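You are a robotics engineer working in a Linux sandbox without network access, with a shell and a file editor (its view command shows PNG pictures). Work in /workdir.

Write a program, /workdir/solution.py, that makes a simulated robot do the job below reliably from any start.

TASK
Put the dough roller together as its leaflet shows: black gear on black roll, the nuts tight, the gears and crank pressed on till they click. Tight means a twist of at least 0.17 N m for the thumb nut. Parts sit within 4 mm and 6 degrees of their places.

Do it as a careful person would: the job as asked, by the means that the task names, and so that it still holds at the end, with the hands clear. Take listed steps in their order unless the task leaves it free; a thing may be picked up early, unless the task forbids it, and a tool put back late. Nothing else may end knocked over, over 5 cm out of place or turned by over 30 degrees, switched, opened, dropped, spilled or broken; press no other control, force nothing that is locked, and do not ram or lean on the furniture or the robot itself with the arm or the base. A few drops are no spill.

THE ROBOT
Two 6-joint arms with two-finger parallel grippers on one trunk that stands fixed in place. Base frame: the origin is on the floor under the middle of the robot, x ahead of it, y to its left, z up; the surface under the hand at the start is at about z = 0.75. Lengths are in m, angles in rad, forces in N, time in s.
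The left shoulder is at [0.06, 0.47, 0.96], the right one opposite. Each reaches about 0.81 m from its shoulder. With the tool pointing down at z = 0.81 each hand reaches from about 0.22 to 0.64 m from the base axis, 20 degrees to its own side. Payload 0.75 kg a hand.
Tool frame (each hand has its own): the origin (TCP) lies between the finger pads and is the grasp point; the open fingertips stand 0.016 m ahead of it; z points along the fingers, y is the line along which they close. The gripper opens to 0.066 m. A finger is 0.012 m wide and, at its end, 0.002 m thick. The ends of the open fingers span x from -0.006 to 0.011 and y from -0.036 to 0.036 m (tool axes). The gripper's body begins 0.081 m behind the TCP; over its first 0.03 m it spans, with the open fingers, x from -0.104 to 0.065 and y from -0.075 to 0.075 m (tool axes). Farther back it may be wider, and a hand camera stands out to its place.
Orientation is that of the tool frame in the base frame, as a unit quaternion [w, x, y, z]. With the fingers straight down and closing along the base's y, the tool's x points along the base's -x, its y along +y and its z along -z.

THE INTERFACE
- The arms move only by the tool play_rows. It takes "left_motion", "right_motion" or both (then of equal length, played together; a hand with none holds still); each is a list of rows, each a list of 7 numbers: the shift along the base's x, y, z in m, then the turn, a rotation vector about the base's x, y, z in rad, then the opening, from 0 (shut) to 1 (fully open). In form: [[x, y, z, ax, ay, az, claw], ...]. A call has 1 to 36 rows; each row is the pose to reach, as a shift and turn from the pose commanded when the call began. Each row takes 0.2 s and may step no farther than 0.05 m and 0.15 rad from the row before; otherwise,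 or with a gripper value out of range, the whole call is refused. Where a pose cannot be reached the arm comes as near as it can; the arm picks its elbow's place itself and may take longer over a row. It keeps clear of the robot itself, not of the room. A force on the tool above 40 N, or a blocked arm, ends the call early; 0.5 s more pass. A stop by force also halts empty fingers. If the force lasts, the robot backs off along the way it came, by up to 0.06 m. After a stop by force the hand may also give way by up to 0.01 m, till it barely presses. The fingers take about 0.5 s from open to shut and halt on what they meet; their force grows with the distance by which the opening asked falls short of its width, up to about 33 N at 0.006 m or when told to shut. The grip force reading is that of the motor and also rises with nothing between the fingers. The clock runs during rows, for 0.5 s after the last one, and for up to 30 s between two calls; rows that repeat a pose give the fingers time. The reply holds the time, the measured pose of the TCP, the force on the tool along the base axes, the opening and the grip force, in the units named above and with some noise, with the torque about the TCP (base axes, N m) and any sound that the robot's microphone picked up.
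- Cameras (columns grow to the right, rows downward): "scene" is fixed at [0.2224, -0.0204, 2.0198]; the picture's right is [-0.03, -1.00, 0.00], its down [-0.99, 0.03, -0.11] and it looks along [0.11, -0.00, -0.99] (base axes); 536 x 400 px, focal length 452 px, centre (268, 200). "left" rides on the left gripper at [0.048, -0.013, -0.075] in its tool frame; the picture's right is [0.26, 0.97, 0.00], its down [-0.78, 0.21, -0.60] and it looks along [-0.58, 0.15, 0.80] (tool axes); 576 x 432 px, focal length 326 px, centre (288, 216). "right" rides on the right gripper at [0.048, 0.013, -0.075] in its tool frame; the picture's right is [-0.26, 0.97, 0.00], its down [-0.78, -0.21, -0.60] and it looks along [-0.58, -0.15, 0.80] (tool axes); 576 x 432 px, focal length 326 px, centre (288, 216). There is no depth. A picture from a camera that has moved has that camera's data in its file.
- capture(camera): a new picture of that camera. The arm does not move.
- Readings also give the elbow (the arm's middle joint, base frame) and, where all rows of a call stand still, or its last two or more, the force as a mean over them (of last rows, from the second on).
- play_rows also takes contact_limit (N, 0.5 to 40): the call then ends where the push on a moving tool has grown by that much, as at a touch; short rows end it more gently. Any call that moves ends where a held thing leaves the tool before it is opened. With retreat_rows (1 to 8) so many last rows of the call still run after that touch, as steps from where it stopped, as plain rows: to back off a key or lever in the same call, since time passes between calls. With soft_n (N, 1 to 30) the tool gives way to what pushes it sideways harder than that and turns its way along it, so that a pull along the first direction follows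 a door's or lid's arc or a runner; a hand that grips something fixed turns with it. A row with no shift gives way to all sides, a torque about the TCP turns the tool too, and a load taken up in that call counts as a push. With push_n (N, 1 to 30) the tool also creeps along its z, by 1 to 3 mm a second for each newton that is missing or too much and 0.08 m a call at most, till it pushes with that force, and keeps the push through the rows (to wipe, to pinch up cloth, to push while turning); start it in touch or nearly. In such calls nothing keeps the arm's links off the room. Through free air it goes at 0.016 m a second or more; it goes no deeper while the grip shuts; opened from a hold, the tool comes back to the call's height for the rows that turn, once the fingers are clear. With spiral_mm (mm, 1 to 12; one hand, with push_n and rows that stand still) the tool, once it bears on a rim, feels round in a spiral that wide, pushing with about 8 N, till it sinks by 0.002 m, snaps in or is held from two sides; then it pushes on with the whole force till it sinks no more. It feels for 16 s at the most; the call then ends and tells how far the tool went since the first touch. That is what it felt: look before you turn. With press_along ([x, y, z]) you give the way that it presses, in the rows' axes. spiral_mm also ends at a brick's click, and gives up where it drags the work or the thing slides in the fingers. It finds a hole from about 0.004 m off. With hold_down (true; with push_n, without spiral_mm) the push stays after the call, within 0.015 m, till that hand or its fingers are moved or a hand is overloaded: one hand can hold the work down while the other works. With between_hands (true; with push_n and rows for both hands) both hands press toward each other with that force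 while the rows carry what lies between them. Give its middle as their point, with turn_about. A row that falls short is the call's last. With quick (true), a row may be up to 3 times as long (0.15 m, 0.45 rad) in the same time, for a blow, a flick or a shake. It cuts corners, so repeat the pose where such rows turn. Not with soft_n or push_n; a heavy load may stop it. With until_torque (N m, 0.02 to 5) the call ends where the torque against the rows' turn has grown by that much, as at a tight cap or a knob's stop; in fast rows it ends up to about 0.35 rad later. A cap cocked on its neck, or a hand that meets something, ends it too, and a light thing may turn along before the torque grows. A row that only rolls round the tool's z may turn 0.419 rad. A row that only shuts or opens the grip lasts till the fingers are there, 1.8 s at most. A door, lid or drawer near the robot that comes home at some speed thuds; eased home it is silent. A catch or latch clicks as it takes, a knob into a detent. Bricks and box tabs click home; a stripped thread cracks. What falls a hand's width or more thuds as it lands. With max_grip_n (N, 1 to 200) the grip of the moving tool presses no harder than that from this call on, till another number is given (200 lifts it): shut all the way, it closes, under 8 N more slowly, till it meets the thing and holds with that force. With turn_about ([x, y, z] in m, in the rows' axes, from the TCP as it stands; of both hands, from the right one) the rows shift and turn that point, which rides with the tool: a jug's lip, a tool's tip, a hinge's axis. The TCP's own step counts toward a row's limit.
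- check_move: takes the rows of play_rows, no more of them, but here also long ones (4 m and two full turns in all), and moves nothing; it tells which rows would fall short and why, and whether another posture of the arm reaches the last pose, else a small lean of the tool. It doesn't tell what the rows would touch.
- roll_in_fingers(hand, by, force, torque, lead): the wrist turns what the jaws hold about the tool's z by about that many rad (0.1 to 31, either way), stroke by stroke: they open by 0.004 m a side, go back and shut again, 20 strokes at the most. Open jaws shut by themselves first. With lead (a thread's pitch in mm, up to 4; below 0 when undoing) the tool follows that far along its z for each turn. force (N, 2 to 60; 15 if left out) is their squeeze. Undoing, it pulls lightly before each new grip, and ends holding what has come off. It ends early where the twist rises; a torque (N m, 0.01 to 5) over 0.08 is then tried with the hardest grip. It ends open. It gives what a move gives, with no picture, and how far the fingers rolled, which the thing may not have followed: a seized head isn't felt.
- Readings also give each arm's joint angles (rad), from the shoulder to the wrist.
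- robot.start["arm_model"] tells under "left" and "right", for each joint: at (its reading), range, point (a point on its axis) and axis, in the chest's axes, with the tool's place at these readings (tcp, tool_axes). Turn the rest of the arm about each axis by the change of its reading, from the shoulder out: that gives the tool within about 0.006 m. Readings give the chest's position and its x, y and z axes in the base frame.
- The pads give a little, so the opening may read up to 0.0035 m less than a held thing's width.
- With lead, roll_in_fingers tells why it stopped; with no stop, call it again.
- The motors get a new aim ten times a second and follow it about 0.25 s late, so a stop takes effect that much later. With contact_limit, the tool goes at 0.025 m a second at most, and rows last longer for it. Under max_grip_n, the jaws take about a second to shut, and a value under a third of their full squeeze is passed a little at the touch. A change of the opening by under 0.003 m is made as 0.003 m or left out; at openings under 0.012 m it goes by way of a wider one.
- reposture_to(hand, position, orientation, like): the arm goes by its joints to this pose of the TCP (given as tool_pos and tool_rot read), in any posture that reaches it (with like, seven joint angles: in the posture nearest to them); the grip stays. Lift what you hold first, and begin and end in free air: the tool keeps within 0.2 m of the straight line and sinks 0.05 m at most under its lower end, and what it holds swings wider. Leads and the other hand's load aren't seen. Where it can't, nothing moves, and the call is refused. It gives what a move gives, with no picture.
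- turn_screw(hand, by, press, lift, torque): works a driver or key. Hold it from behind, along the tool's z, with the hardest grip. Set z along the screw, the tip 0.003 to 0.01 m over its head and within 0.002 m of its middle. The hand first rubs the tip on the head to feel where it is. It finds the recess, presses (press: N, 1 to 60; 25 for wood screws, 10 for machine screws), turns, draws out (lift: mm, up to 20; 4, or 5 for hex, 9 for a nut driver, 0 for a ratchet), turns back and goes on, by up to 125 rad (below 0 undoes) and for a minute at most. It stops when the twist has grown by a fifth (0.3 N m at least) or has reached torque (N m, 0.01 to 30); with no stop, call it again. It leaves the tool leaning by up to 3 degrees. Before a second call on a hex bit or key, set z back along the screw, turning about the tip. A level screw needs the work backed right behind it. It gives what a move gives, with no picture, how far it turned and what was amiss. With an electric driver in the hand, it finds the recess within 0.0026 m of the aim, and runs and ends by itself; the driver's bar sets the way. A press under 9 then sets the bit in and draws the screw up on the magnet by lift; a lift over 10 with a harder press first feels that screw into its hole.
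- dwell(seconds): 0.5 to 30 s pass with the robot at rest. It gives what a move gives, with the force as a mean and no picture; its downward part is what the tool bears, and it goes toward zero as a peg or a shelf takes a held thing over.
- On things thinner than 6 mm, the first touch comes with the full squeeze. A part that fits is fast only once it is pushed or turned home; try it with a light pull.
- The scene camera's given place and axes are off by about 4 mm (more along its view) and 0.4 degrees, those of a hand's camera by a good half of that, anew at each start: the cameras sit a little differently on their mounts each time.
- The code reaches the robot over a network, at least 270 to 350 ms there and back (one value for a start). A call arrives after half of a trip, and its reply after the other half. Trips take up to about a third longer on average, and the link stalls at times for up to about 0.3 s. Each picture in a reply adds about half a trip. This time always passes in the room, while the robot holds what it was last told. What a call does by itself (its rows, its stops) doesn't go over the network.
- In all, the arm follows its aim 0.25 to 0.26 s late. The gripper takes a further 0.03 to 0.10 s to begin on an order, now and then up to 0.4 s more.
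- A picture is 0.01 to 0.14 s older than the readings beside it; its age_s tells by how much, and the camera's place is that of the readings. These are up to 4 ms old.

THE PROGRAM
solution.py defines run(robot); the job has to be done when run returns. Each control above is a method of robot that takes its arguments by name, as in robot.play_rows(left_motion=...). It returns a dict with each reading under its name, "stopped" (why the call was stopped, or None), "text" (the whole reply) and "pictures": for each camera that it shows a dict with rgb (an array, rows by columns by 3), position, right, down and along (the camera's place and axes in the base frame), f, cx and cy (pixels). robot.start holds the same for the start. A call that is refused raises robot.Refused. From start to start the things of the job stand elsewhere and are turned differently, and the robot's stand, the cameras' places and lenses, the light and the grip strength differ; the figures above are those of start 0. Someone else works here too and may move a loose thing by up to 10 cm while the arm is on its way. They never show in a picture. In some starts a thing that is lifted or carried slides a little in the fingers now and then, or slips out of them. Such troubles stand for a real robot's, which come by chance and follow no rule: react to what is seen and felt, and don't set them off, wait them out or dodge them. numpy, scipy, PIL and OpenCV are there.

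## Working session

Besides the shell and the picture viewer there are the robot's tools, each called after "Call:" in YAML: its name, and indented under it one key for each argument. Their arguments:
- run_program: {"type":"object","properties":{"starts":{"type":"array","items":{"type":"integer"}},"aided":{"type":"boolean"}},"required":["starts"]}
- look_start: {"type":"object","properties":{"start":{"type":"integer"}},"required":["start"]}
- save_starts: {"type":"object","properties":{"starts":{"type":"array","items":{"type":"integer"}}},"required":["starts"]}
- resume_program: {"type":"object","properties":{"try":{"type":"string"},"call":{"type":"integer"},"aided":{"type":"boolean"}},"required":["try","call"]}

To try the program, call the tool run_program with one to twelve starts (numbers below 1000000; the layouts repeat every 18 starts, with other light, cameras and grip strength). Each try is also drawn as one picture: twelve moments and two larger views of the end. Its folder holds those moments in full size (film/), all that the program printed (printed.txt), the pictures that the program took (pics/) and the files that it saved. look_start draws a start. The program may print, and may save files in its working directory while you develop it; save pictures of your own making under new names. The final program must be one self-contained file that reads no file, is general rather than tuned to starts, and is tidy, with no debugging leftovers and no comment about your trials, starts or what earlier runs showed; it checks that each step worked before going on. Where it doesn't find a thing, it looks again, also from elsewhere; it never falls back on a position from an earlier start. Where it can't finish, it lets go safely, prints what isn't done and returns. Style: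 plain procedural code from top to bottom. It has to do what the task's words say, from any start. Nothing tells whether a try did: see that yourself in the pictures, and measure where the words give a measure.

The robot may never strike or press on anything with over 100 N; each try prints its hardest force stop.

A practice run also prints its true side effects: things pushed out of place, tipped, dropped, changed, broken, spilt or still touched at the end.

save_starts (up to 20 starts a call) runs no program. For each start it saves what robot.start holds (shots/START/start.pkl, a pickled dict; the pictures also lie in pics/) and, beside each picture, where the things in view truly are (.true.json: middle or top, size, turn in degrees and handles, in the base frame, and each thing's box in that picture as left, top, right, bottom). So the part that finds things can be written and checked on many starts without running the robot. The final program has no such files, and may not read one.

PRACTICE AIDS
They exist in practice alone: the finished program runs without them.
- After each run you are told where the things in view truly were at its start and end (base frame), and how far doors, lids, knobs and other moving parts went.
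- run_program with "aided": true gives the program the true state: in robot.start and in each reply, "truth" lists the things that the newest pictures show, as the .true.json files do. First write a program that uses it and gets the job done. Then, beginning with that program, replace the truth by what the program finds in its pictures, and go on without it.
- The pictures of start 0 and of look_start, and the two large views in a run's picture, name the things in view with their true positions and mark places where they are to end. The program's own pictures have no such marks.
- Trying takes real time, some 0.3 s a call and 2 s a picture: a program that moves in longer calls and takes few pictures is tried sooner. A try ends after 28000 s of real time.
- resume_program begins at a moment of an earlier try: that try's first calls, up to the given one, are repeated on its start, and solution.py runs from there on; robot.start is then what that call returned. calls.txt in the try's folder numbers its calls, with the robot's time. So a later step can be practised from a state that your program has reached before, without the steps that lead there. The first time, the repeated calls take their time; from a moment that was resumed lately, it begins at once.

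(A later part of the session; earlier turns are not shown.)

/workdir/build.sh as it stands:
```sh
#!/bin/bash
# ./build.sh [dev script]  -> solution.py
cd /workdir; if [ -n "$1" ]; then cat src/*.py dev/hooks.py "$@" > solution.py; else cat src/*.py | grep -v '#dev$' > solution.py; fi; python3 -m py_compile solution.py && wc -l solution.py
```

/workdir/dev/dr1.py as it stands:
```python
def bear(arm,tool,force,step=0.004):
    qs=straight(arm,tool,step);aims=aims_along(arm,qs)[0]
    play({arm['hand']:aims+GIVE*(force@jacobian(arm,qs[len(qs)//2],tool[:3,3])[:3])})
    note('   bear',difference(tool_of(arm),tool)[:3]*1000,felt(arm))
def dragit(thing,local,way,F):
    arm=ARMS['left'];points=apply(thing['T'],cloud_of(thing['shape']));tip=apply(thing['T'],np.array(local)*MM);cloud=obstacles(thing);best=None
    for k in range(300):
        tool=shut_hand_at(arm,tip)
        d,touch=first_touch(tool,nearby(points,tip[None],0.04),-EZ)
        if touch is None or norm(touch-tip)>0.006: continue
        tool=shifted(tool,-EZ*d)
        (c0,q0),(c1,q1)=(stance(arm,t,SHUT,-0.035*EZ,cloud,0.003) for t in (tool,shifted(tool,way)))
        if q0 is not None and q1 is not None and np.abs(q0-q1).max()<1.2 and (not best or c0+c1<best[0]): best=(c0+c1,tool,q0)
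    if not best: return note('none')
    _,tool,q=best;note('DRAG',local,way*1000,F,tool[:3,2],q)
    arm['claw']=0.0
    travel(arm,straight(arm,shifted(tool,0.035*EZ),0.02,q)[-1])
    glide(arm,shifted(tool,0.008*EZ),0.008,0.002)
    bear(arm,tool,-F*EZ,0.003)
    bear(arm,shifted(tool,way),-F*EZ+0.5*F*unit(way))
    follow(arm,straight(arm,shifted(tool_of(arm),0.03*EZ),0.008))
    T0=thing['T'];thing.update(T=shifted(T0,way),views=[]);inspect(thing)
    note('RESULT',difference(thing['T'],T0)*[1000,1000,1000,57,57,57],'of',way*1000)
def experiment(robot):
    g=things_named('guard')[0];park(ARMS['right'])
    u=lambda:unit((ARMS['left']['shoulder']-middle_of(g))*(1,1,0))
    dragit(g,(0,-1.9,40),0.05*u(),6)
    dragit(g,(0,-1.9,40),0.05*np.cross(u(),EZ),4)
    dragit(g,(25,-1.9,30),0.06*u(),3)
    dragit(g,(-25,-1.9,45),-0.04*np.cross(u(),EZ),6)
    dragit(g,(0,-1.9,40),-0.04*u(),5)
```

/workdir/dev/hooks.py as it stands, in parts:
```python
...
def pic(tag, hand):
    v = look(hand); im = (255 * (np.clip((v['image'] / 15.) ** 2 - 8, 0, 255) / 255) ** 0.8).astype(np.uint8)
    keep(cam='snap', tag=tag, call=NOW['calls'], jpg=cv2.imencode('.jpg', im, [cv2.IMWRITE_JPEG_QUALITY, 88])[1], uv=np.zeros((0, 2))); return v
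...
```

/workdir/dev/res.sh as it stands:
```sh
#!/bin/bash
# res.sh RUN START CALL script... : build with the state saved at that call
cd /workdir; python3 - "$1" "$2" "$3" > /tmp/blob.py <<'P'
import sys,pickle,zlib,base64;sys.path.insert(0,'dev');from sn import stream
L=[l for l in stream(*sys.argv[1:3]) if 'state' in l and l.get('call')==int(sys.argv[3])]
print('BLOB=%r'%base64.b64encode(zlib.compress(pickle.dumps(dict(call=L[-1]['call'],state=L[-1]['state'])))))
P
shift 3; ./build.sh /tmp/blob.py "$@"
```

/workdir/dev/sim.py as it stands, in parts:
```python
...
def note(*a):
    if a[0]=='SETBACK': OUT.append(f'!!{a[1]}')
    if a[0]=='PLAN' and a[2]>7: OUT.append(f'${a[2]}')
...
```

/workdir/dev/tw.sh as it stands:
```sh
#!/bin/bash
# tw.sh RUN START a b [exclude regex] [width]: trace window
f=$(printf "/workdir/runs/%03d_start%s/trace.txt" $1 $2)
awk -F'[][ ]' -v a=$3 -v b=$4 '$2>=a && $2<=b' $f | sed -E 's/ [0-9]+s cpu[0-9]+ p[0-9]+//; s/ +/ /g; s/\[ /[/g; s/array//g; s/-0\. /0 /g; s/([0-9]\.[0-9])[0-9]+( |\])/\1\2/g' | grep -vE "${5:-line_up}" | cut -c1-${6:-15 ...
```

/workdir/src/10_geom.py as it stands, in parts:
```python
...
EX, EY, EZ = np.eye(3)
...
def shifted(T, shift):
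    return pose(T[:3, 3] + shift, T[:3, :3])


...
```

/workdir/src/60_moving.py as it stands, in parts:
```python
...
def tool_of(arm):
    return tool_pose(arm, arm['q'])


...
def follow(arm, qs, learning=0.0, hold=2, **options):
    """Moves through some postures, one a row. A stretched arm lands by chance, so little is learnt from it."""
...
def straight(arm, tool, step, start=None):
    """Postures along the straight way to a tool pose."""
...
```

```bash
cd /workdir && cut -c1-190 runs/030_start27/trace.txt
```

```text
[1211 2549s cpu3 p0] dwell None 
[1215 2549s cpu4 p4] none
[1215 2549s cpu5 p4] none
[1215 2549s cpu7 p4] none
[1215 2549s cpu8 p4] DRAG (-25, -1.9, 45) [-21.83 -33.52   0.  ] 6 [ 0.62 -0.35 -0.7 ] [ 0.62  1.06  0.94 -0.23  0.38  0.27]
[1221 2574s cpu8 p4]    bear [ -2.93   1.65 -10.05] F [-0.8, -0.4, -1.2] T [0.03, -0.03, -0.02] w 0.0 g 25.9
[1222 2577s cpu8 p4]    bear [-10.52  -4.56 -13.29] F [0.4, -0.8, -0.9] T [0.11, 0.11, 0.05] w 0.0 g 25.6
[1227 2593s cpu9 p6] inspect guard 0.29 at [657.  84. 766.] up [-0.13  0.99  0.02] err [ 1. -7. 14.] tilt 64
[1229 2599s cpu10 p7] inspect guard 0.36 at [650.  86. 758.] up [ 0.02 -0.83  0.55] err [-6. -5.  6.] tilt 64
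[1238 2626s cpu13 p11] search guard 0.82 at [658.  89. 750.] up [ 0.01 -0.9   0.43] err [ 2. -2. -2.] tilt 64
[1242 2634s cpu14 p13] inspect guard 0.82 at [658.  89. 752.] up [ 0.01 -0.9   0.43] err [ 2. -2. -0.] tilt 64
[1242 2634s cpu14 p13] RESULT [-22.56  14.1    0.     0.    -0.   -15.7 ] of [-21.83 -33.52   0.  ]
[1242 2634s cpu15 p13] none
```

```bash
cd /workdir && python3 - <<'E'
s=open('dev/dr1.py').read()
s=s[:s.index("    dragit(g,(0,-1.9,40),0.05*u(),6)")]+'''    note(g['T'][:3,:3].T@u())
    dragit(g,(0,-1.9,25),0.05*u(),5)
    dragit(g,(-20,-1.9,25),0.05*u(),5)
    dragit(g,(0,-1.9,30),0.04*np.cross(u(),EZ),4)
    dragit(g,(0,-1.9,30),0.04*u(),8)
    dragit(g,(0,-1.9,30),-0.04*np.cross(u(),EZ),4)
    dragit(g,(0,-1.9,30),-0.04*u(),5)
'''
s=s.replace("    bear(arm,shifted(tool,way)","    pic('pressed','left')\n    bear(arm,shifted(tool,way)").replace("    follow(arm,straight(arm,shifted(tool_of(arm),0.03","    pic('dragged','left')\n    follow(arm,straight(arm,shifted(tool_of(arm),0.03")
open('dev/dr1.py','w').write(s)
E
dev/res.sh 26 27 1210 dev/dr1.py && echo ok
```

```text
2973 solution.py
ok
```

Call:
resume_program:
  try: "026_start27"
  call: 1210
  aided: true

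```text
start 27: the program ran to its end; ended at 2900 s after 140 calls; force stops 0; side effects: none; picture: runs/031_start27/film.png
truly, at the start (base frame, m): roller frame middle [0.504, -0.018, 0.807], turned -95.0 degrees; flour catcher middle [0.681, -0.084, 0.759], turned 106.0 degrees; finger guard middle [0.671, 0.073, 0.752], turned 37.0 degrees; feed chute middle [0.691, 0.279, 0.769], turned -121.0 degrees; bearing block middle [0.366, -0.484, 0.771], turned -37.0 degrees; clamp bar middle [0.371, -0.324, 0.768], turned -4.0 degrees; bearing block middle [0.36, -0.144, 0.763], turned 147.0 degrees; clamp bar middle [0.425, -0.4, 0.768], turned -90.0 degrees; drive roll middle [0.387, 0.31, 0.779], turned 172.0 degrees; idler roll middle [0.45, 0.316, 0.779], turned 172.0 degrees; gear cover middle [0.571, -0.525, 0.814], turned -163.0 degrees; thumb nut middle [0.475, -0.294, 0.766], turned -80.0 degrees; thumb nut middle [0.757, -0.427, 0.758], turned 11.0 degrees; thumb nut middle [0.419, -0.334, 0.766], turned 20.0 degrees; thumb nut middle [0.674, -0.378, 0.761], turned -29.0 degrees; white roll gear middle [0.495, -0.46, 0.775], turned 180.0 degrees
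truly, at the end (base frame, m): roller frame middle [0.402, 0.0, 0.807], turned -89.0 degrees; flour catcher middle [0.404, -0.002, 0.771], turned 91.0 degrees; finger guard middle [0.6, 0.169, 0.752], turned -2.0 degrees; feed chute middle [0.7, 0.317, 0.769], turned -131.0 degrees; bearing block middle [0.401, 0.07, 0.829], turned 91.0 degrees; clamp bar middle [0.401, 0.069, 0.852], turned -89.0 degrees; bearing block middle [0.403, -0.07, 0.829], turned -89.0 degrees; clamp bar middle [0.403, -0.07, 0.852], turned 91.0 degrees; drive roll middle [0.386, -0.024, 0.834], turned 1.0 degrees; idler roll middle [0.418, -0.01, 0.834], turned 1.0 degrees; gear cover middle [0.404, -0.098, 0.818], turned -89.0 degrees; thumb nut middle [0.359, -0.071, 0.858], turned -54.0 degrees; thumb nut middle [0.357, 0.069, 0.858], turned -77.0 degrees; thumb nut middle [0.447, -0.069, 0.858], turned 95.0 degrees; thumb nut middle [0.445, 0.07, 0.858], turned -66.0 degrees; hand crank middle [0.389, -0.142, 0.808], turned 2.0 degrees
```

```bash
cd /workdir && cut -c1-190 runs/031_start27/trace.txt | grep -v "inspect\|search"
```

```text
[1211 2549s cpu1 p0] dwell None 
[1215 2549s cpu1 p4] [-0.35  0.39  0.85]
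[1215 2549s cpu4 p4] DRAG (0, -1.9, 25) [-41.9   27.29   0.  ] 5 [ 0.53 -0.59 -0.61] [ 0.49  1.18  0.78  0.78  0.41 -0.98]
[1221 2571s cpu4 p4]    bear [-2.28  1.26 -8.11] F [0.4, -0.1, -1.1] T [-0.04, -0.06, 0.07] w 0.0 g 25.5
[1223 2575s cpu4 p5]    bear [-1.96  0.12 -4.67] F [3.2, -2.4, 3.1] T [0.06, 0.02, -0.12] w 0.0 g 25.6
[1229 2586s cpu5 p8] RESULT [-44.61  38.26  -0.72   0.57  -0.07 -18.64] of [-41.9   27.29   0.  ]
[1229 2586s cpu8 p8] DRAG (-20, -1.9, 25) [-42.54  26.28   0.  ] 5 [ 0.41 -0.25 -0.88] [ 0.58  1.04  0.88 -0.    0.74 -0.  ]
[1232 2599s cpu8 p8]    bear [-0.35 -1.75  1.73] F [1.8, -1.0, 2.4] T [-0.02, 0.07, -0.02] w 0.0 g 25.8
[1234 2604s cpu8 p9]    bear [-1.28 -1.63 -0.49] F [1.2, -1.4, 4.2] T [-0.08, -0.12, -0.02] w 0.0 g 26.1
[1255 2653s cpu14 p19] RESULT [-41.39  18.58  -1.33   0.42   0.24 -24.86] of [-42.54  26.28   0.  ]
[1255 2653s cpu16 p19] DRAG (0, -1.9, 30) [20.92 34.09 -0.  ] 4 [ 0.35 -0.14 -0.93] [ 0.57  1.01  0.9  -0.09  0.87  0.22]
[1259 2668s cpu17 p19]    bear [ 0.56 -0.28  3.13] F [2.5, -3.3, 1.8] T [0.08, 0.05, 0.01] w 0.0 g 24.3
[1261 2672s cpu17 p20]    bear [ 1.12 -3.92  5.18] F [3.0, -3.4, 7.8] T [0.06, 0.14, -0.02] w 0.0 g 24.0
[1282 2726s cpu23 p30] RESULT [22.01 25.95  0.14  0.33 -0.    4.12] of [20.92 34.09 -0.  ]
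[1282 2726s cpu26 p30] DRAG (0, -1.9, 30) [-35.11  19.17   0.  ] 8 [ 0.37 -0.14 -0.92] [ 0.51  1.01  0.91 -0.07  0.83  0.16]
[1286 2740s cpu26 p30]    bear [-0.45 -1.25  2.43] F [-5.9, 2.8, 3.9] T [-0.13, -0.11, -0.04] w 0.0 g 25.9
[1288 2744s cpu26 p31]    bear [ 0.71 -3.62  4.78] F [2.2, -2.8, 7.5] T [-0.04, 0.01, -0.04] w 0.0 g 25.4
[1311 2796s cpu32 p42] RESULT [ -30.49   13.76    9.09   -9.28 -169.44  -53.76] of [-35.11  19.17   0.  ]
[1311 2796s cpu34 p42] DRAG (0, -1.9, 30) [-19.56 -34.89   0.  ] 4 [ 0.26 -0.   -0.96] [ 0.54  0.98  0.95 -0.14  1.01 -2.57]
[1315 2810s cpu34 p42]    bear [ 1.11 -1.49  3.64] F [4.4, -2.7, 4.1] T [0.01, 0.13, 0.01] w 0.0 g 25.7
[1317 2814s cpu34 p43]    bear [-4.92 -3.9  -5.82] F [-0.4, 0.8, 0.0] T [-0.03, 0.01, 0.01] w 0.0 g 25.8
[1338 2866s cpu41 p53] RESULT [ -2.81  -3.    -2.9    8.2  168.88  58.15] of [-19.56 -34.89   0.  ]
[1338 2866s cpu43 p53] DRAG (0, -1.9, 30) [ 34.89 -19.56  -0.  ] 5 [ 0.4  -0.14 -0.91] [ 0.53  0.85  1.21 -0.12  0.67  0.24]
[1342 2882s cpu43 p53]    bear [-1.46  0.59 -3.35] F [-1.2, -0.8, 2.8] T [-0.04, -0.04, 0.0] w 0.0 g 25.9
[1344 2886s cpu44 p54]    bear [-1.62  1.76 -4.41] F [0.5, -0.3, -0.1] T [0.01, 0.09, 0.01] w 0.0 g 25.4
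[1350 2900s cpu44 p57] RESULT [ 7.23 -3.07 -5.14 -3.2  -0.28 -0.08] of [ 34.89 -19.56  -0.  ]
```

```bash
cd /workdir && cut -c1-190 runs/031_start27/trace.txt | grep "inspect\|search\|RESULT"; python3 dev/sn.py 31 27 1235-1312,inspect 420
```

```text
[1229 2586s cpu5 p8] inspect guard 0.76 at [637. 113. 752.] up [ 0.01 -0.9   0.43] err [ 2. -3.  0.] tilt 64
[1229 2586s cpu5 p8] RESULT [-44.61  38.26  -0.72   0.57  -0.07 -18.64] of [-41.9   27.29   0.  ]
[1240 2614s cpu9 p12] inspect guard 0.45 at [609. 133. 770.] up [ 0.01  1.   -0.08] err [ 2. -2. 18.] tilt 64
[1242 2618s cpu10 p13] inspect guard 0.44 at [607. 136. 755.] up [-0.08 -0.96  0.27] err [0. 1. 3.] tilt 64
[1251 2643s cpu13 p17] search guard 0.61 at [607. 136. 774.] up [ 0.03 -1.   -0.07] err [ 0.  1. 22.] tilt 64
[1255 2653s cpu14 p19] inspect guard 0.63 at [609. 133. 751.] up [ 0.   -0.9   0.43] err [ 2. -2. -1.] tilt 64
[1255 2653s cpu14 p19] RESULT [-41.39  18.58  -1.33   0.42   0.24 -24.86] of [-42.54  26.28   0.  ]
[1267 2684s cpu18 p23] inspect guard 0.36 at [624. 160. 761.] up [-0.03 -0.98  0.22] err [-3. -1.  9.] tilt 64
[1269 2691s cpu19 p24] inspect guard 0.41 at [629. 163. 772.] up [-0.01  1.    0.03] err [ 2.  2. 20.] tilt 64
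[1278 2714s cpu22 p28] search guard 0.61 at [627. 163. 771.] up [ 0.03 -1.   -0.02] err [-0.  2. 19.] tilt 64
[1282 2726s cpu23 p30] inspect guard 0.62 at [629. 159. 751.] up [ 0.   -0.9   0.44] err [ 2. -2. -1.] tilt 64
[1282 2726s cpu23 p30] RESULT [22.01 25.95  0.14  0.33 -0.    4.12] of [20.92 34.09 -0.  ]
[1294 2756s cpu27 p34] inspect guard 0.49 at [598. 173. 766.] up [ 0.04 -0.98  0.18] err [ 2. -0. 14.] tilt 64
[1296 2759s cpu28 p35] inspect guard 0.34 at [593. 161. 776.] up [-0.    0.96 -0.27] err [ -3. -12.  24.] tilt 64
[1305 2781s cpu30 p39] search guard 0.65 at [599. 167. 771.] up [0.03 0.99 0.13] err [ 3. -6. 19.] tilt 64
[1309 2790s cpu31 p41] inspect guard 0.55 at [597. 164. 783.] up [0.01 0.94 0.34] err [ 1. -9. 31.] tilt 64
[1311 2796s cpu32 p42] inspect guard 0.48 at [598. 168. 778.] up [0.02 0.99 0.16] err [ 2. -5. 26.] tilt 64
[1311 2796s cpu32 p42] RESULT [ -30.49   13.76    9.09   -9.28 -169.44  -53.76] of [-35.11  19.17   0.  ]
[1323 2822s cpu35 p46] inspect guard 0.51 at [597. 163. 760.] up [ 0.01 -0.61  0.79] err [ 2. -7.  8.] tilt 64
[1325 2827s cpu36 p47] inspect guard 0.44 at [596. 166. 761.] up [ 0.   -0.64  0.77] err [ 1. -4.  9.] tilt 64
[1334 2852s cpu40 p51] search guard 0.64 at [597. 165. 777.] up [-0.02  0.99  0.15] err [ 2. -5. 25.] tilt 64
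[1338 2866s cpu41 p53] inspect guard 0.66 at [595. 170. 759.] up [-0.01 -0.88  0.48] err [0. 0. 7.] tilt 64
[1338 2866s cpu41 p53] RESULT [ -2.81  -3.    -2.9    8.2  168.88  58.15] of [-19.56 -34.89   0.  ]
[1350 2900s cpu44 p57] inspect guard 0.65 at [602. 167. 752.] up [-0.   -0.9   0.43] err [ 2. -2.  0.] tilt 64
[1350 2900s cpu44 p57] RESULT [ 7.23 -3.07 -5.14 -3.2  -0.28 -0.08] of [ 34.89 -19.56  -0.  ]
24
```

View /workdir/pics/m.png

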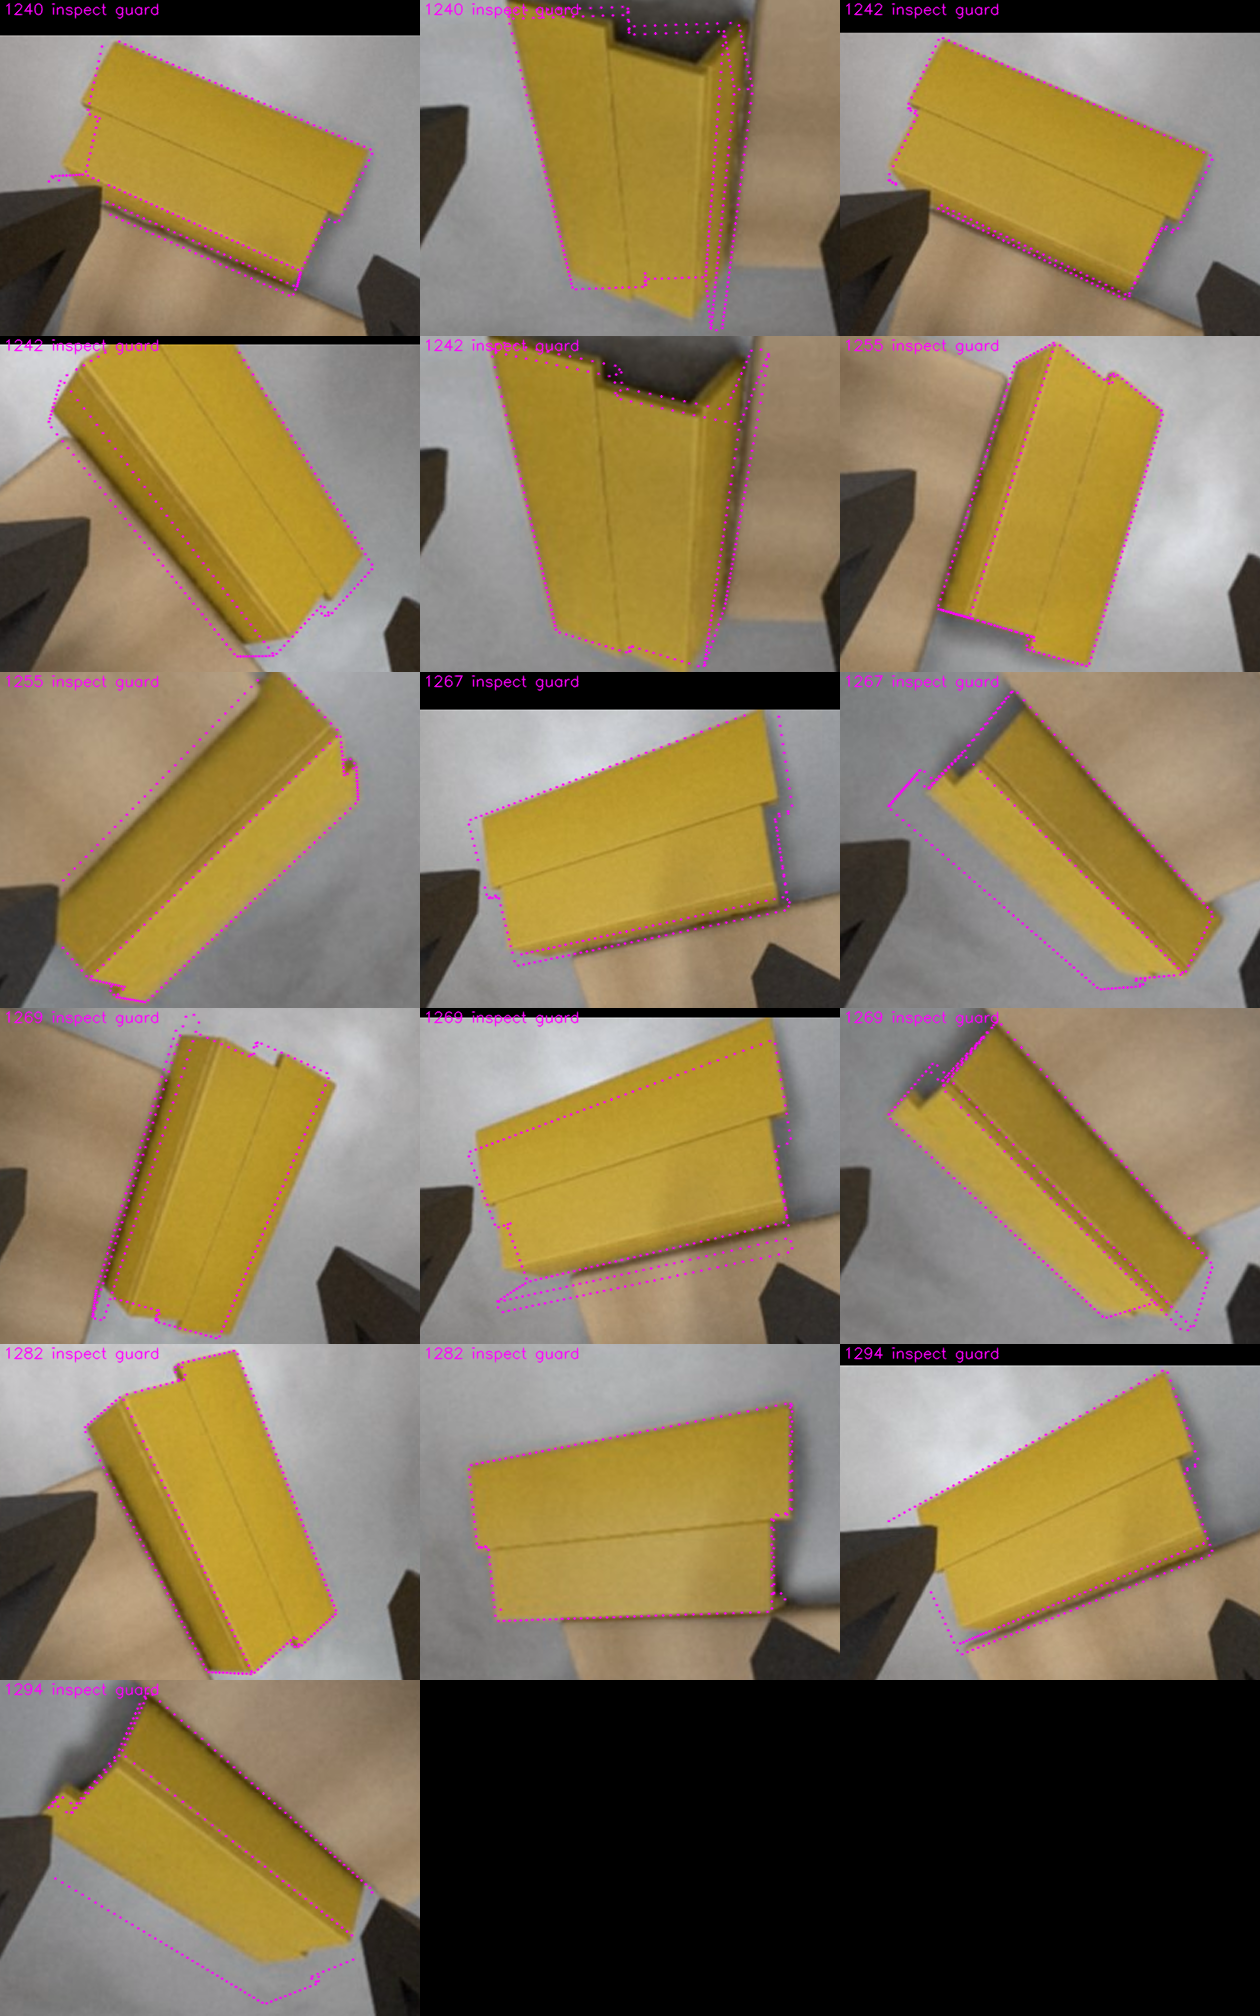

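```bash
cd /workdir && sed -n '/^def floor_under/,$p' src/50_finding.py | sed -n 1,190p
```

```text
def floor_under(points):
    """The height of the table, a board or the frame's base under each point."""
    height = np.full(np.shape(points)[:-1], TABLE_Z)
    for thing in things_named('rack board', 'gear board', 'frame'):
        corner = thing['shape']['solids'][0].max((0, 1))
        height[np.all(np.abs(apply(inv(thing['T']), points)[..., :2]) < corner[:2], -1)] = TABLE_Z + corner[2]
    return height


def upright_turn(up):
    """The turn that brings this direction of a shape upward."""
    axis = np.cross(up, EZ)
    return turn(unit(axis + 1e-9 * EX) * np.arctan2(norm(axis), up @ EZ))


def resting_turns(shape):
    """All the ways in which a loose thing may be turned."""
    ups = []
    for rest in shape['rests']:
        for tilt in np.radians((0,) + shape['tilts']):
            for a in np.linspace(0, 2 * np.pi, 1 if tilt == 0 else 8, endpoint=False):
                up = upright_turn(rest).T @ (np.sin(tilt) * np.cos(a), np.sin(tilt) * np.sin(a), np.cos(tilt))
                axis = shape['round_about']
                gaps = [norm(up - u) if axis is None else abs(np.arccos(up @ axis * 0.9999) - np.arccos(u @ axis * 0.9999)) for u in ups]
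                gaps += [norm(up * (-1, -1, 1) - u) for u in ups if shape['twofold']]
                if min(gaps, default=1) > 0.7 * np.radians(shape['tilts'][0]):
                    ups.append(up)
    yaws = turns(2, np.radians(np.arange(0, 360, shape['yaw_step'])))
    return np.concatenate([yaws @ upright_turn(up) for up in ups])


def resting_poses(shape, turned, eye, spot, floor):
    """The shape turned in these ways, resting on the floor, with its middle on the line from the eye to the spot."""
    heights = floor - ((shape['corners'] - shape['middle']) @ turned[:, 2].T).min(0)
    middles = eye + (spot - eye) * ((heights - eye[2]) / (spot[2] - eye[2]))[:, None]
    return poses(middles - turned @ shape['middle'], turned)


def lies_flat(shape, T):
    along = None if shape['round_about'] is None else T[2, :3] @ shape['round_about']
    return np.max(shape['rests'] @ T[2, :3]) > 0.99999 or (along is not None and abs(along) < 0.002)


def settled(shape, T):
    """The pose put right by what is known of lying things: they touch what they lie on, and mostly lie flat."""
    rest = shape['rests'][np.argmax(shape['rests'] @ T[2, :3])]
    if shape['round_about'] is not None and abs(T[2, :3] @ shape['round_about']) < 0.7:
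        rest = unit(T[2, :3] * (1 - shape['round_about']))
    points = np.vstack([shape['corners'], shape['edge']])
    if rest @ T[2, :3] > np.cos(0.09) and np.ptp(floor_under(apply(T, points))) == 0:
        T = nudged(T, np.r_[0, 0, 0, np.cross(T[:3, :3] @ rest, EZ)], apply(T, shape['middle']))
    points = apply(T, points)
    height = (points[:, 2] - floor_under(points)).min()
    return shifted(T, -height * EZ) if -0.005 < height < 0.003 else T


def unexplained(view, colour, known):
    """Where the picture shows this colour (for steel: sharp edges) outside the things already known."""
    image, free = view['image'], without_leaflet(view)['free']
    if colour in ('steel', 'white'):
        slope = np.hypot(cv2.Sobel(image, cv2.CV_32F, 1, 0), cv2.Sobel(image, cv2.CV_32F, 0, 1)).mean(2) / 8
        share = cv2.dilate(edge_strength(slope / 2), np.ones((3, 3))) * cv2.dilate(colour_share(view, image, 'steel'), np.ones((3, 3)))
    else:
        share = colour_share(view, image, colour)
    for thing in known:
        for k, solid in enumerate(thing['shape']['solids']):
            corners = apply(thing['T'], solid)
            if thing['shape']['tint'] != 'wood':
                paint_over(view, free, corners.reshape(-1, 3), 3)
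            elif colour in ('steel', 'white'):
                for side in range(4):
                    paint_over(view, free, (corners if k else corners[:, [side - 1, side]]).reshape(-1, 3), 3)
    return share, free


def clues(views, shape, count, known, margin):
    """The spots on the table that look most like this kind of thing."""
    total, weight = 0, 0.02
    for view in views:
        share, free = unexplained(view, shape['tint'], known)
        uv, depth = project(view, MAP)
        rays = view['T'][:3, 3] - MAP
        sharpness = (pixels(free, uv) > 200) * (depth > 0.02) * np.minimum(MM * view['f'] / norm(rays), 1) * unit(rays)[..., 2] ** 4
        total, weight = total + sharpness * pixels(share, uv), weight + sharpness
    in_reach = np.min([norm(MAP - arm['shoulder']) for arm in ARMS.values()], 0) < 0.9
    evidence = (total / weight * on_table(MAP, margin) * in_reach).astype(np.float32)
    evidence = cv2.GaussianBlur(evidence, (0, 0), min(0.45 * shape['radius'], 0.05) / CELL)
    spots = []
    for _ in range(count):
        peak = np.unravel_index(evidence.argmax(), evidence.shape)
        if evidence[peak] > 0.04:
            spots.append(MAP[peak].astype(float))
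            evidence[norm(MAP - MAP[peak]) < 0.9 * shape['radius'] + 0.005] = 0
    return spots


def on_table(points, margin):
    x, y = points[..., 0] - TABLE['near'], points[..., 1] - TABLE['right']
    return (x > margin) & (x < TABLE['depth'] - margin) & (y > margin) & (y < TABLE['length'] - margin)


def best_views(views, spot, radius, count):
    """The views that show a spot best, each from another side than the ones before it."""
    around = spot + radius * np.c_[circle(0.8, sides=8), np.full(8, 0.2)]
    rays = [view['T'][:3, 3] - spot for view in views]
    merits = np.array([unblocked(view, around, things_named('frame', 'leaflet', 'cover')).mean() ** 2 * view['f'] / norm(ray) * unit(ray)[2]
                       for view, ray in zip(views, rays)])
    chosen = []
    while len(chosen) < count and merits.max(initial=0) > 20:
        k = merits.argmax()
        chosen.append(views[k])
        merits *= np.clip(norm(unit(rays) - unit(rays[k])) / 0.4, 0.3, 1)
        merits[k] = 0
    return chosen


def judge(views, shape, found, others):
    """Adds to a fit how well edges and colour bear it out."""
    shares = found['counts'] / max(found['counts'].sum(), 1)
    inside, beside = shares @ [colour_fit(view, shape, seen, others) for view, seen in zip(views, found['seen'])]
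    colour = 0.4 + 0.6 * inside - 0.1 * beside if shape['tint'] == 'steel' else inside - 0.5 * beside
    found['quality'] = (shares @ found['edges']) * (0.5 + 0.5 * colour) * min(1, found['counts'].sum() / 30)
    return found


def quality_of(found):
    return found['quality']


def rack_places(name):
    """Where on the boards this kind of thing is kept."""
    places = {'drive roll': [('rack board', (-26.3, -125.6, 29), 0)], 'idler roll': [('rack board', (-26.3, -63.6, 29), 0)],
              'white gear': [('gear board', (69, -5, 25), 0)], 'black gear': [('gear board', (129, -5, 25), 0)]}
    slots = [('rack board', (0, y, 8), yaw) for y in (35.2, 120.2) for yaw in (0, np.pi)] * (name in ('guard', 'chute'))
    return [things_named(board)[0]['T'] @ pose(np.array(place) * MM, turn(yaw * EZ)) for board, place, yaw in places.get(name, slots)]


def without_leaflet(view):
    """A copy of a view with the leaflet blanked out, as its drawings look much like parts."""
    free = view['free'].copy()
    for thing in things_named('leaflet'):
        corners = thing['shape']['corners']
        paint_over(view, free, apply(thing['T'], corners + 0.01 * np.sign(corners - thing['shape']['middle'])), 2)
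    return dict(view, free=free)


def examine(views, shape, spot, reach, others, likely=()):
    """The pose near a spot in which this kind of thing fits the views best. Of poses that fit alike, the one that explains more
    edges is taken, or the one that is turned like a likely pose. Over the frame a thing may lie high up."""
    views = best_views([without_leaflet(view) for view in views], spot, shape['radius'], 4)
    if not views:
        return dict(quality=0)
    if 'turned' not in shape:
        shape['turned'] = resting_turns(shape)
    floor, likely = floor_under(spot[None])[0], list(likely) + rack_places(shape['name'])
    lifts = [0] + [0.055] * int(floor > BOARD_Z + 0.001)
    guesses = [T for T in likely if norm((apply(T, shape['middle']) - spot)[:2]) < 0.05]
    for view, count in zip(views, (4, 3)):
        eye = view['T'][:3, 3]
        for level in floor + np.array(lifts):
            for _, T in scan(view, shape, resting_poses(shape, shape['turned'], eye, spot, level), reach, count):
                guesses.append(resting_poses(shape, T[None, :3, :3], eye, apply(T, shape['middle']), level)[0])

    def refined(T, views, reaches):
        found = judge(views, shape, fit(views, shape, T, belief([0.01] * 3 + [0.25] * 3), reaches, others, 1.5), others)
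        corners = apply(found['T'], shape['corners'])
        height = (corners[:, 2] - floor_under(corners)).min()
        skin = apply(found['T'], shape['skin'][::5])
        shared = [np.mean(depth_outside(other['shape'], apply(inv(other['T']), skin)) < 0.001) for other in others
                  if 'board' not in other['shape']['name'] and other['shape']['name'] != 'frame' and norm(middle_of(other) - spot) < 0.1]
        found['quality'] *= np.interp(height, (-0.012, -0.005, 0.012 + 2 * lifts[-1], 0.04 + 2 * lifts[-1]), (0.6, 1, 1, 0.7))
        found['quality'] *= np.interp(max(shared, default=0), (0.15, 0.4), (1, 0.4))
        found['quality'] *= np.interp(room_gap(corners + 0.05 * EZ).min(), (-0.03, -0.018), (0.4, 1))
        found['quality'] *= np.interp(max(in_sight(view, skin).mean() for view in views), (0.3, 0.7), (0.5, 1))
        familiar = sum(norm(difference(aligned(shape, found['T'], T), T)[3:]) < 0.5 for T in likely)
        return dict(found, merit=found['quality'] * np.sqrt(found['counts'].sum()) * (1 + 0.04 * familiar))
    fits = []
    for found in sorted([refined(T, views[:3], (9, 6, 4, 3)) for T in guesses], key=lambda found: -found['merit']):
        fits += [found] * all(mismatch(shape, found['T'], other['T']) > 0.002 for other in fits)
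    return dict(max([refined(found['T'], views, (5, 4, 3, 2)) for found in fits[:3]], key=lambda found: found['merit']), views=views)


def find(views, name, wanted=1, others=THINGS):
    """The best places for so many things of a kind."""
    shape, fits = KINDS[name], []
    racked = [apply(T, shape['middle']) for T in rack_places(name)[::2]]
    for spot in racked + clues(views, shape, wanted + 4, others, 0.022 if shape['tint'] == 'steel' else 0.006):
        if sum(found['quality'] > SURE for found in fits) >= wanted:
            break
        reach = 0.008 + 0.4 * shape['radius']
```

```bash
cd /workdir && dev/tw.sh 26 30 1338 1380 "frame" 170 | tail -22; grep -hE -B6 "grip .* of (58|60)" runs/02[3-6]_start*/trace.txt | grep -E "at grasp|grip" | sed -E 's/ cpu[0-9]* p[0-9]*//; s/^\[[0-9]+ [0-9]+s\]//' | paste - - | head -40; sed -n '/^def scan/,/^def /p' src/40_vision.py
```

```text
[1338] inspect guard 0.7 at [737. 503. 753.] up [0. -0.9 0.4] err [-1. 0 1.] tilt 64
[1338] PLAN guard 15.0 left [-49.3 18.3 54. ] [0.5 0.4 -0.7] [0.3 -0.6 -0.7] None
[1340] sight 0.7 136 [0.4 -0.5 -1.7]
[1342] sight 0.5 133 [-0.0 -0.7 0.4]
[1343] line_up 1 0.28
[1346] at grasp [0.1 -0.8 -0.3] 
[1347] grip 2.7 of 4.0
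[1349] held 0.7 0.7 [107] 1 [-1.1 0.4 1.9 0. -0.1 0.3] [0.5 -2.0 -1.2 -3.1 0.3 -2.6] 2.7
[1353] held 0.7 0.6 [106] 1 [-1.0 0.4 1.9 0.1 -0.1 0.3] [1.0 -2.1 -1.0 -3.1 0.3 -2.5] 2.7
[1355] down 0.0 [0.8 -0.7 2.4 ]
[1362] inspect guard 0.8 at [560. 99. 752.] up [0.0 -0.9 0.4] err [-2. -1. -0.] tilt 64
[1362] PLAN guard 3.5 left [-20. 11.5 27.4] [0.0 0 -1. ] [0.9 0.0 -0.3] [0. -46.1]
[1364] sight 0.8 125 [0.1 0.5 -2.6]
[1366] sight 0.8 126 [-1.0 1.5 -2.5]
[1371] line_up 5 0.56
[1372] at grasp [2.7 -1.8 6.7] low
[1373] grip 0.0 of 60.8
[1376] SETBACK the fingers missed the guard
[1376] GIVEN UP guard
[1380] inspect chute 0.7 at [704. 172. 769.] up [0 -0.8 0.4] err [-1. -1. 0.] tilt 62
[1380] PLAN chute 0.3 left [-51.4 3. 68.9] [0.4 -0.2 -0.8] [0.5 0.0 -0.8] [0. 46.1]
   at grasp [ 2.55  1.01 -0.59] low	   grip 58.7 of 60.8
   at grasp [-0.8  -0.02 -0.59] 	   grip 59.5 of 60.8
   at grasp [ 7.25  2.05 19.32] low	   grip 0.0 of 58.0
   at grasp [ 0.83 -1.24  3.47] low	   grip 0.0 of 58.0
   at grasp [ 0.44 -0.64  1.94] low	   grip 55.8 of 58.0
   at grasp [ 0.96  0.41 -2.6 ] low	   grip 59.2 of 60.8
   at grasp [1.37 1.84 2.18] low	   grip 58.9 of 60.8
   at grasp [2.02 0.19 1.92] low	   grip 58.3 of 60.8
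   at grasp [0.23 0.5  3.  ] low	   grip 58.6 of 60.8
   at grasp [ 0.52 -1.9   4.27] low	   grip 57.9 of 60.8
   at grasp [ 2.39 -0.78  1.87] low	   grip 59.4 of 60.8
   at grasp [-0.09 -0.02  0.23] 	   grip 59.5 of 60.8
   at grasp [1.91 0.34 1.05] low	   grip 58.1 of 60.8
   at grasp [ 2.59 -1.33  6.21] low	   grip 0.0 of 60.8
   at grasp [ 3.12 -1.09  4.83] low	   grip 58.1 of 60.8
   at grasp [ 1.59 -0.15  5.72] low	   grip 55.4 of 58.0
   at grasp [2.02 0.68 5.45] low	   grip 58.1 of 60.8
   at grasp [1.81 1.3  3.78] low	   grip 55.8 of 58.0
   at grasp [ 0.39 -0.79  3.78] low	   grip 58.1 of 60.8
   at grasp [0.93 0.2  0.54] low	   grip 58.5 of 60.8
   at grasp [-0.32 -1.02 -3.81] low	   grip 60.5 of 60.8
   at grasp [ 0.56 -0.8   1.01] low	   grip 58.8 of 60.8
   at grasp [ 3.06 -1.76  2.08] low	   grip 58.7 of 60.8
   at grasp [ 2.76 -1.82  6.75] low	   grip 0.0 of 60.8
   at grasp [-0.1  -0.51  1.77] low	   grip 58.0 of 60.8
   at grasp [0.13 0.46 1.15] low	   grip 54.8 of 58.0
   at grasp [0.12 1.4  1.87] low	   grip 55.9 of 58.0
   at grasp [1.92 0.1  3.22] low	   grip 0.0 of 58.0
   at grasp [ 0.6   0.43 -2.63] low	   grip 0.0 of 58.0
   at grasp [ 1.89 -0.46  2.74] low	   grip 58.5 of 60.8
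   at grasp [ 0.88 -1.05  3.51] low	   grip 58.5 of 60.8
   at grasp [2.28 0.45 2.74] low	   grip 58.0 of 60.8
   at grasp [-0.5   0.22 -1.01] 	   grip 59.4 of 60.8
def scan(view, shape, guesses, reach, count):
    """The best of many guessed poses, each tried at all shifts across the line of sight up to reach: [(score, pose)]."""
    eye = view['T'][:3, 3]
    middles = guesses[:, :3, :] @ np.r_[shape['middle'], 1]
    along, distance = unit(middles.mean(0) - eye), norm(middles - eye).min()
    across = unit(np.cross(view['T'][:3, 1], along))
    pixel = max(distance / view['f'], shape['radius'] / (28 if shape['radius'] < 0.1 else 60))
    shift = int(reach / pixel) + 1
    half = int(1.3 * shape['radius'] / pixel) + 4
    near = dict(T=pose(eye, np.c_[across, np.cross(along, across), along]), f=distance / pixel, centre=np.full(2, half + shift))
    maps = evidence_maps(view, near, 2 * (half + shift) + 1, shape['tint'])
    windows = np.lib.stride_tricks.sliding_window_view(maps, (2 * shift + 1,) * 2, (1, 2))
    weight = 0.3 if shape['tint'] in ('steel', 'white') else 0.6
    weights = np.r_[[1 / 90] * 90, [weight / 40] * 40, [-weight / 30] * 30].astype(np.float32)
    directions = np.argmax(np.einsum('nji,nj->ni', guesses[:, :3, :3], eye - middles) @ DIRECTIONS.T, 1)
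    found = []
    for direction in np.unique(directions):
        batch = guesses[directions == direction]
        uv = project(near, probes(shape, direction) @ np.swapaxes(batch[:, :3, :3], 1, 2) + batch[:, None, :3, 3])[0]
        ways = uv[:, 160:] - uv[:, :90]
        channels = np.c_[np.round(np.arctan2(ways[..., 1], ways[..., 0]) / (np.pi / 8)).astype(int) % 8, np.full((len(batch), 70), 8)]
        corners = np.clip(np.round(uv[:, :160]).astype(int) - shift, 0, 2 * half)
        for T, channel, corner in zip(batch, channels, corners):
            scores = weights @ windows[channel, corner[:, 1], corner[:, 0]].reshape(160, -1)
            found.append((scores.max(), T, np.array(divmod(scores.argmax(), 2 * shift + 1))[::-1] - shift))
    best = []
    for score, T, offset in sorted(found, key=lambda f: -f[0])[:40 * count]:
        T = nudged(T, np.r_[0, 0, 0, np.cross(along, unit(near['T'][:3, :3] @ np.r_[offset / near['f'], 1]))], eye)
        if len(best) < count and all(mismatch(shape, T, other) > 4 * pixel for _, other in best):
            best.append((score, T))
    return best


def aligned(shape, T, like):
```

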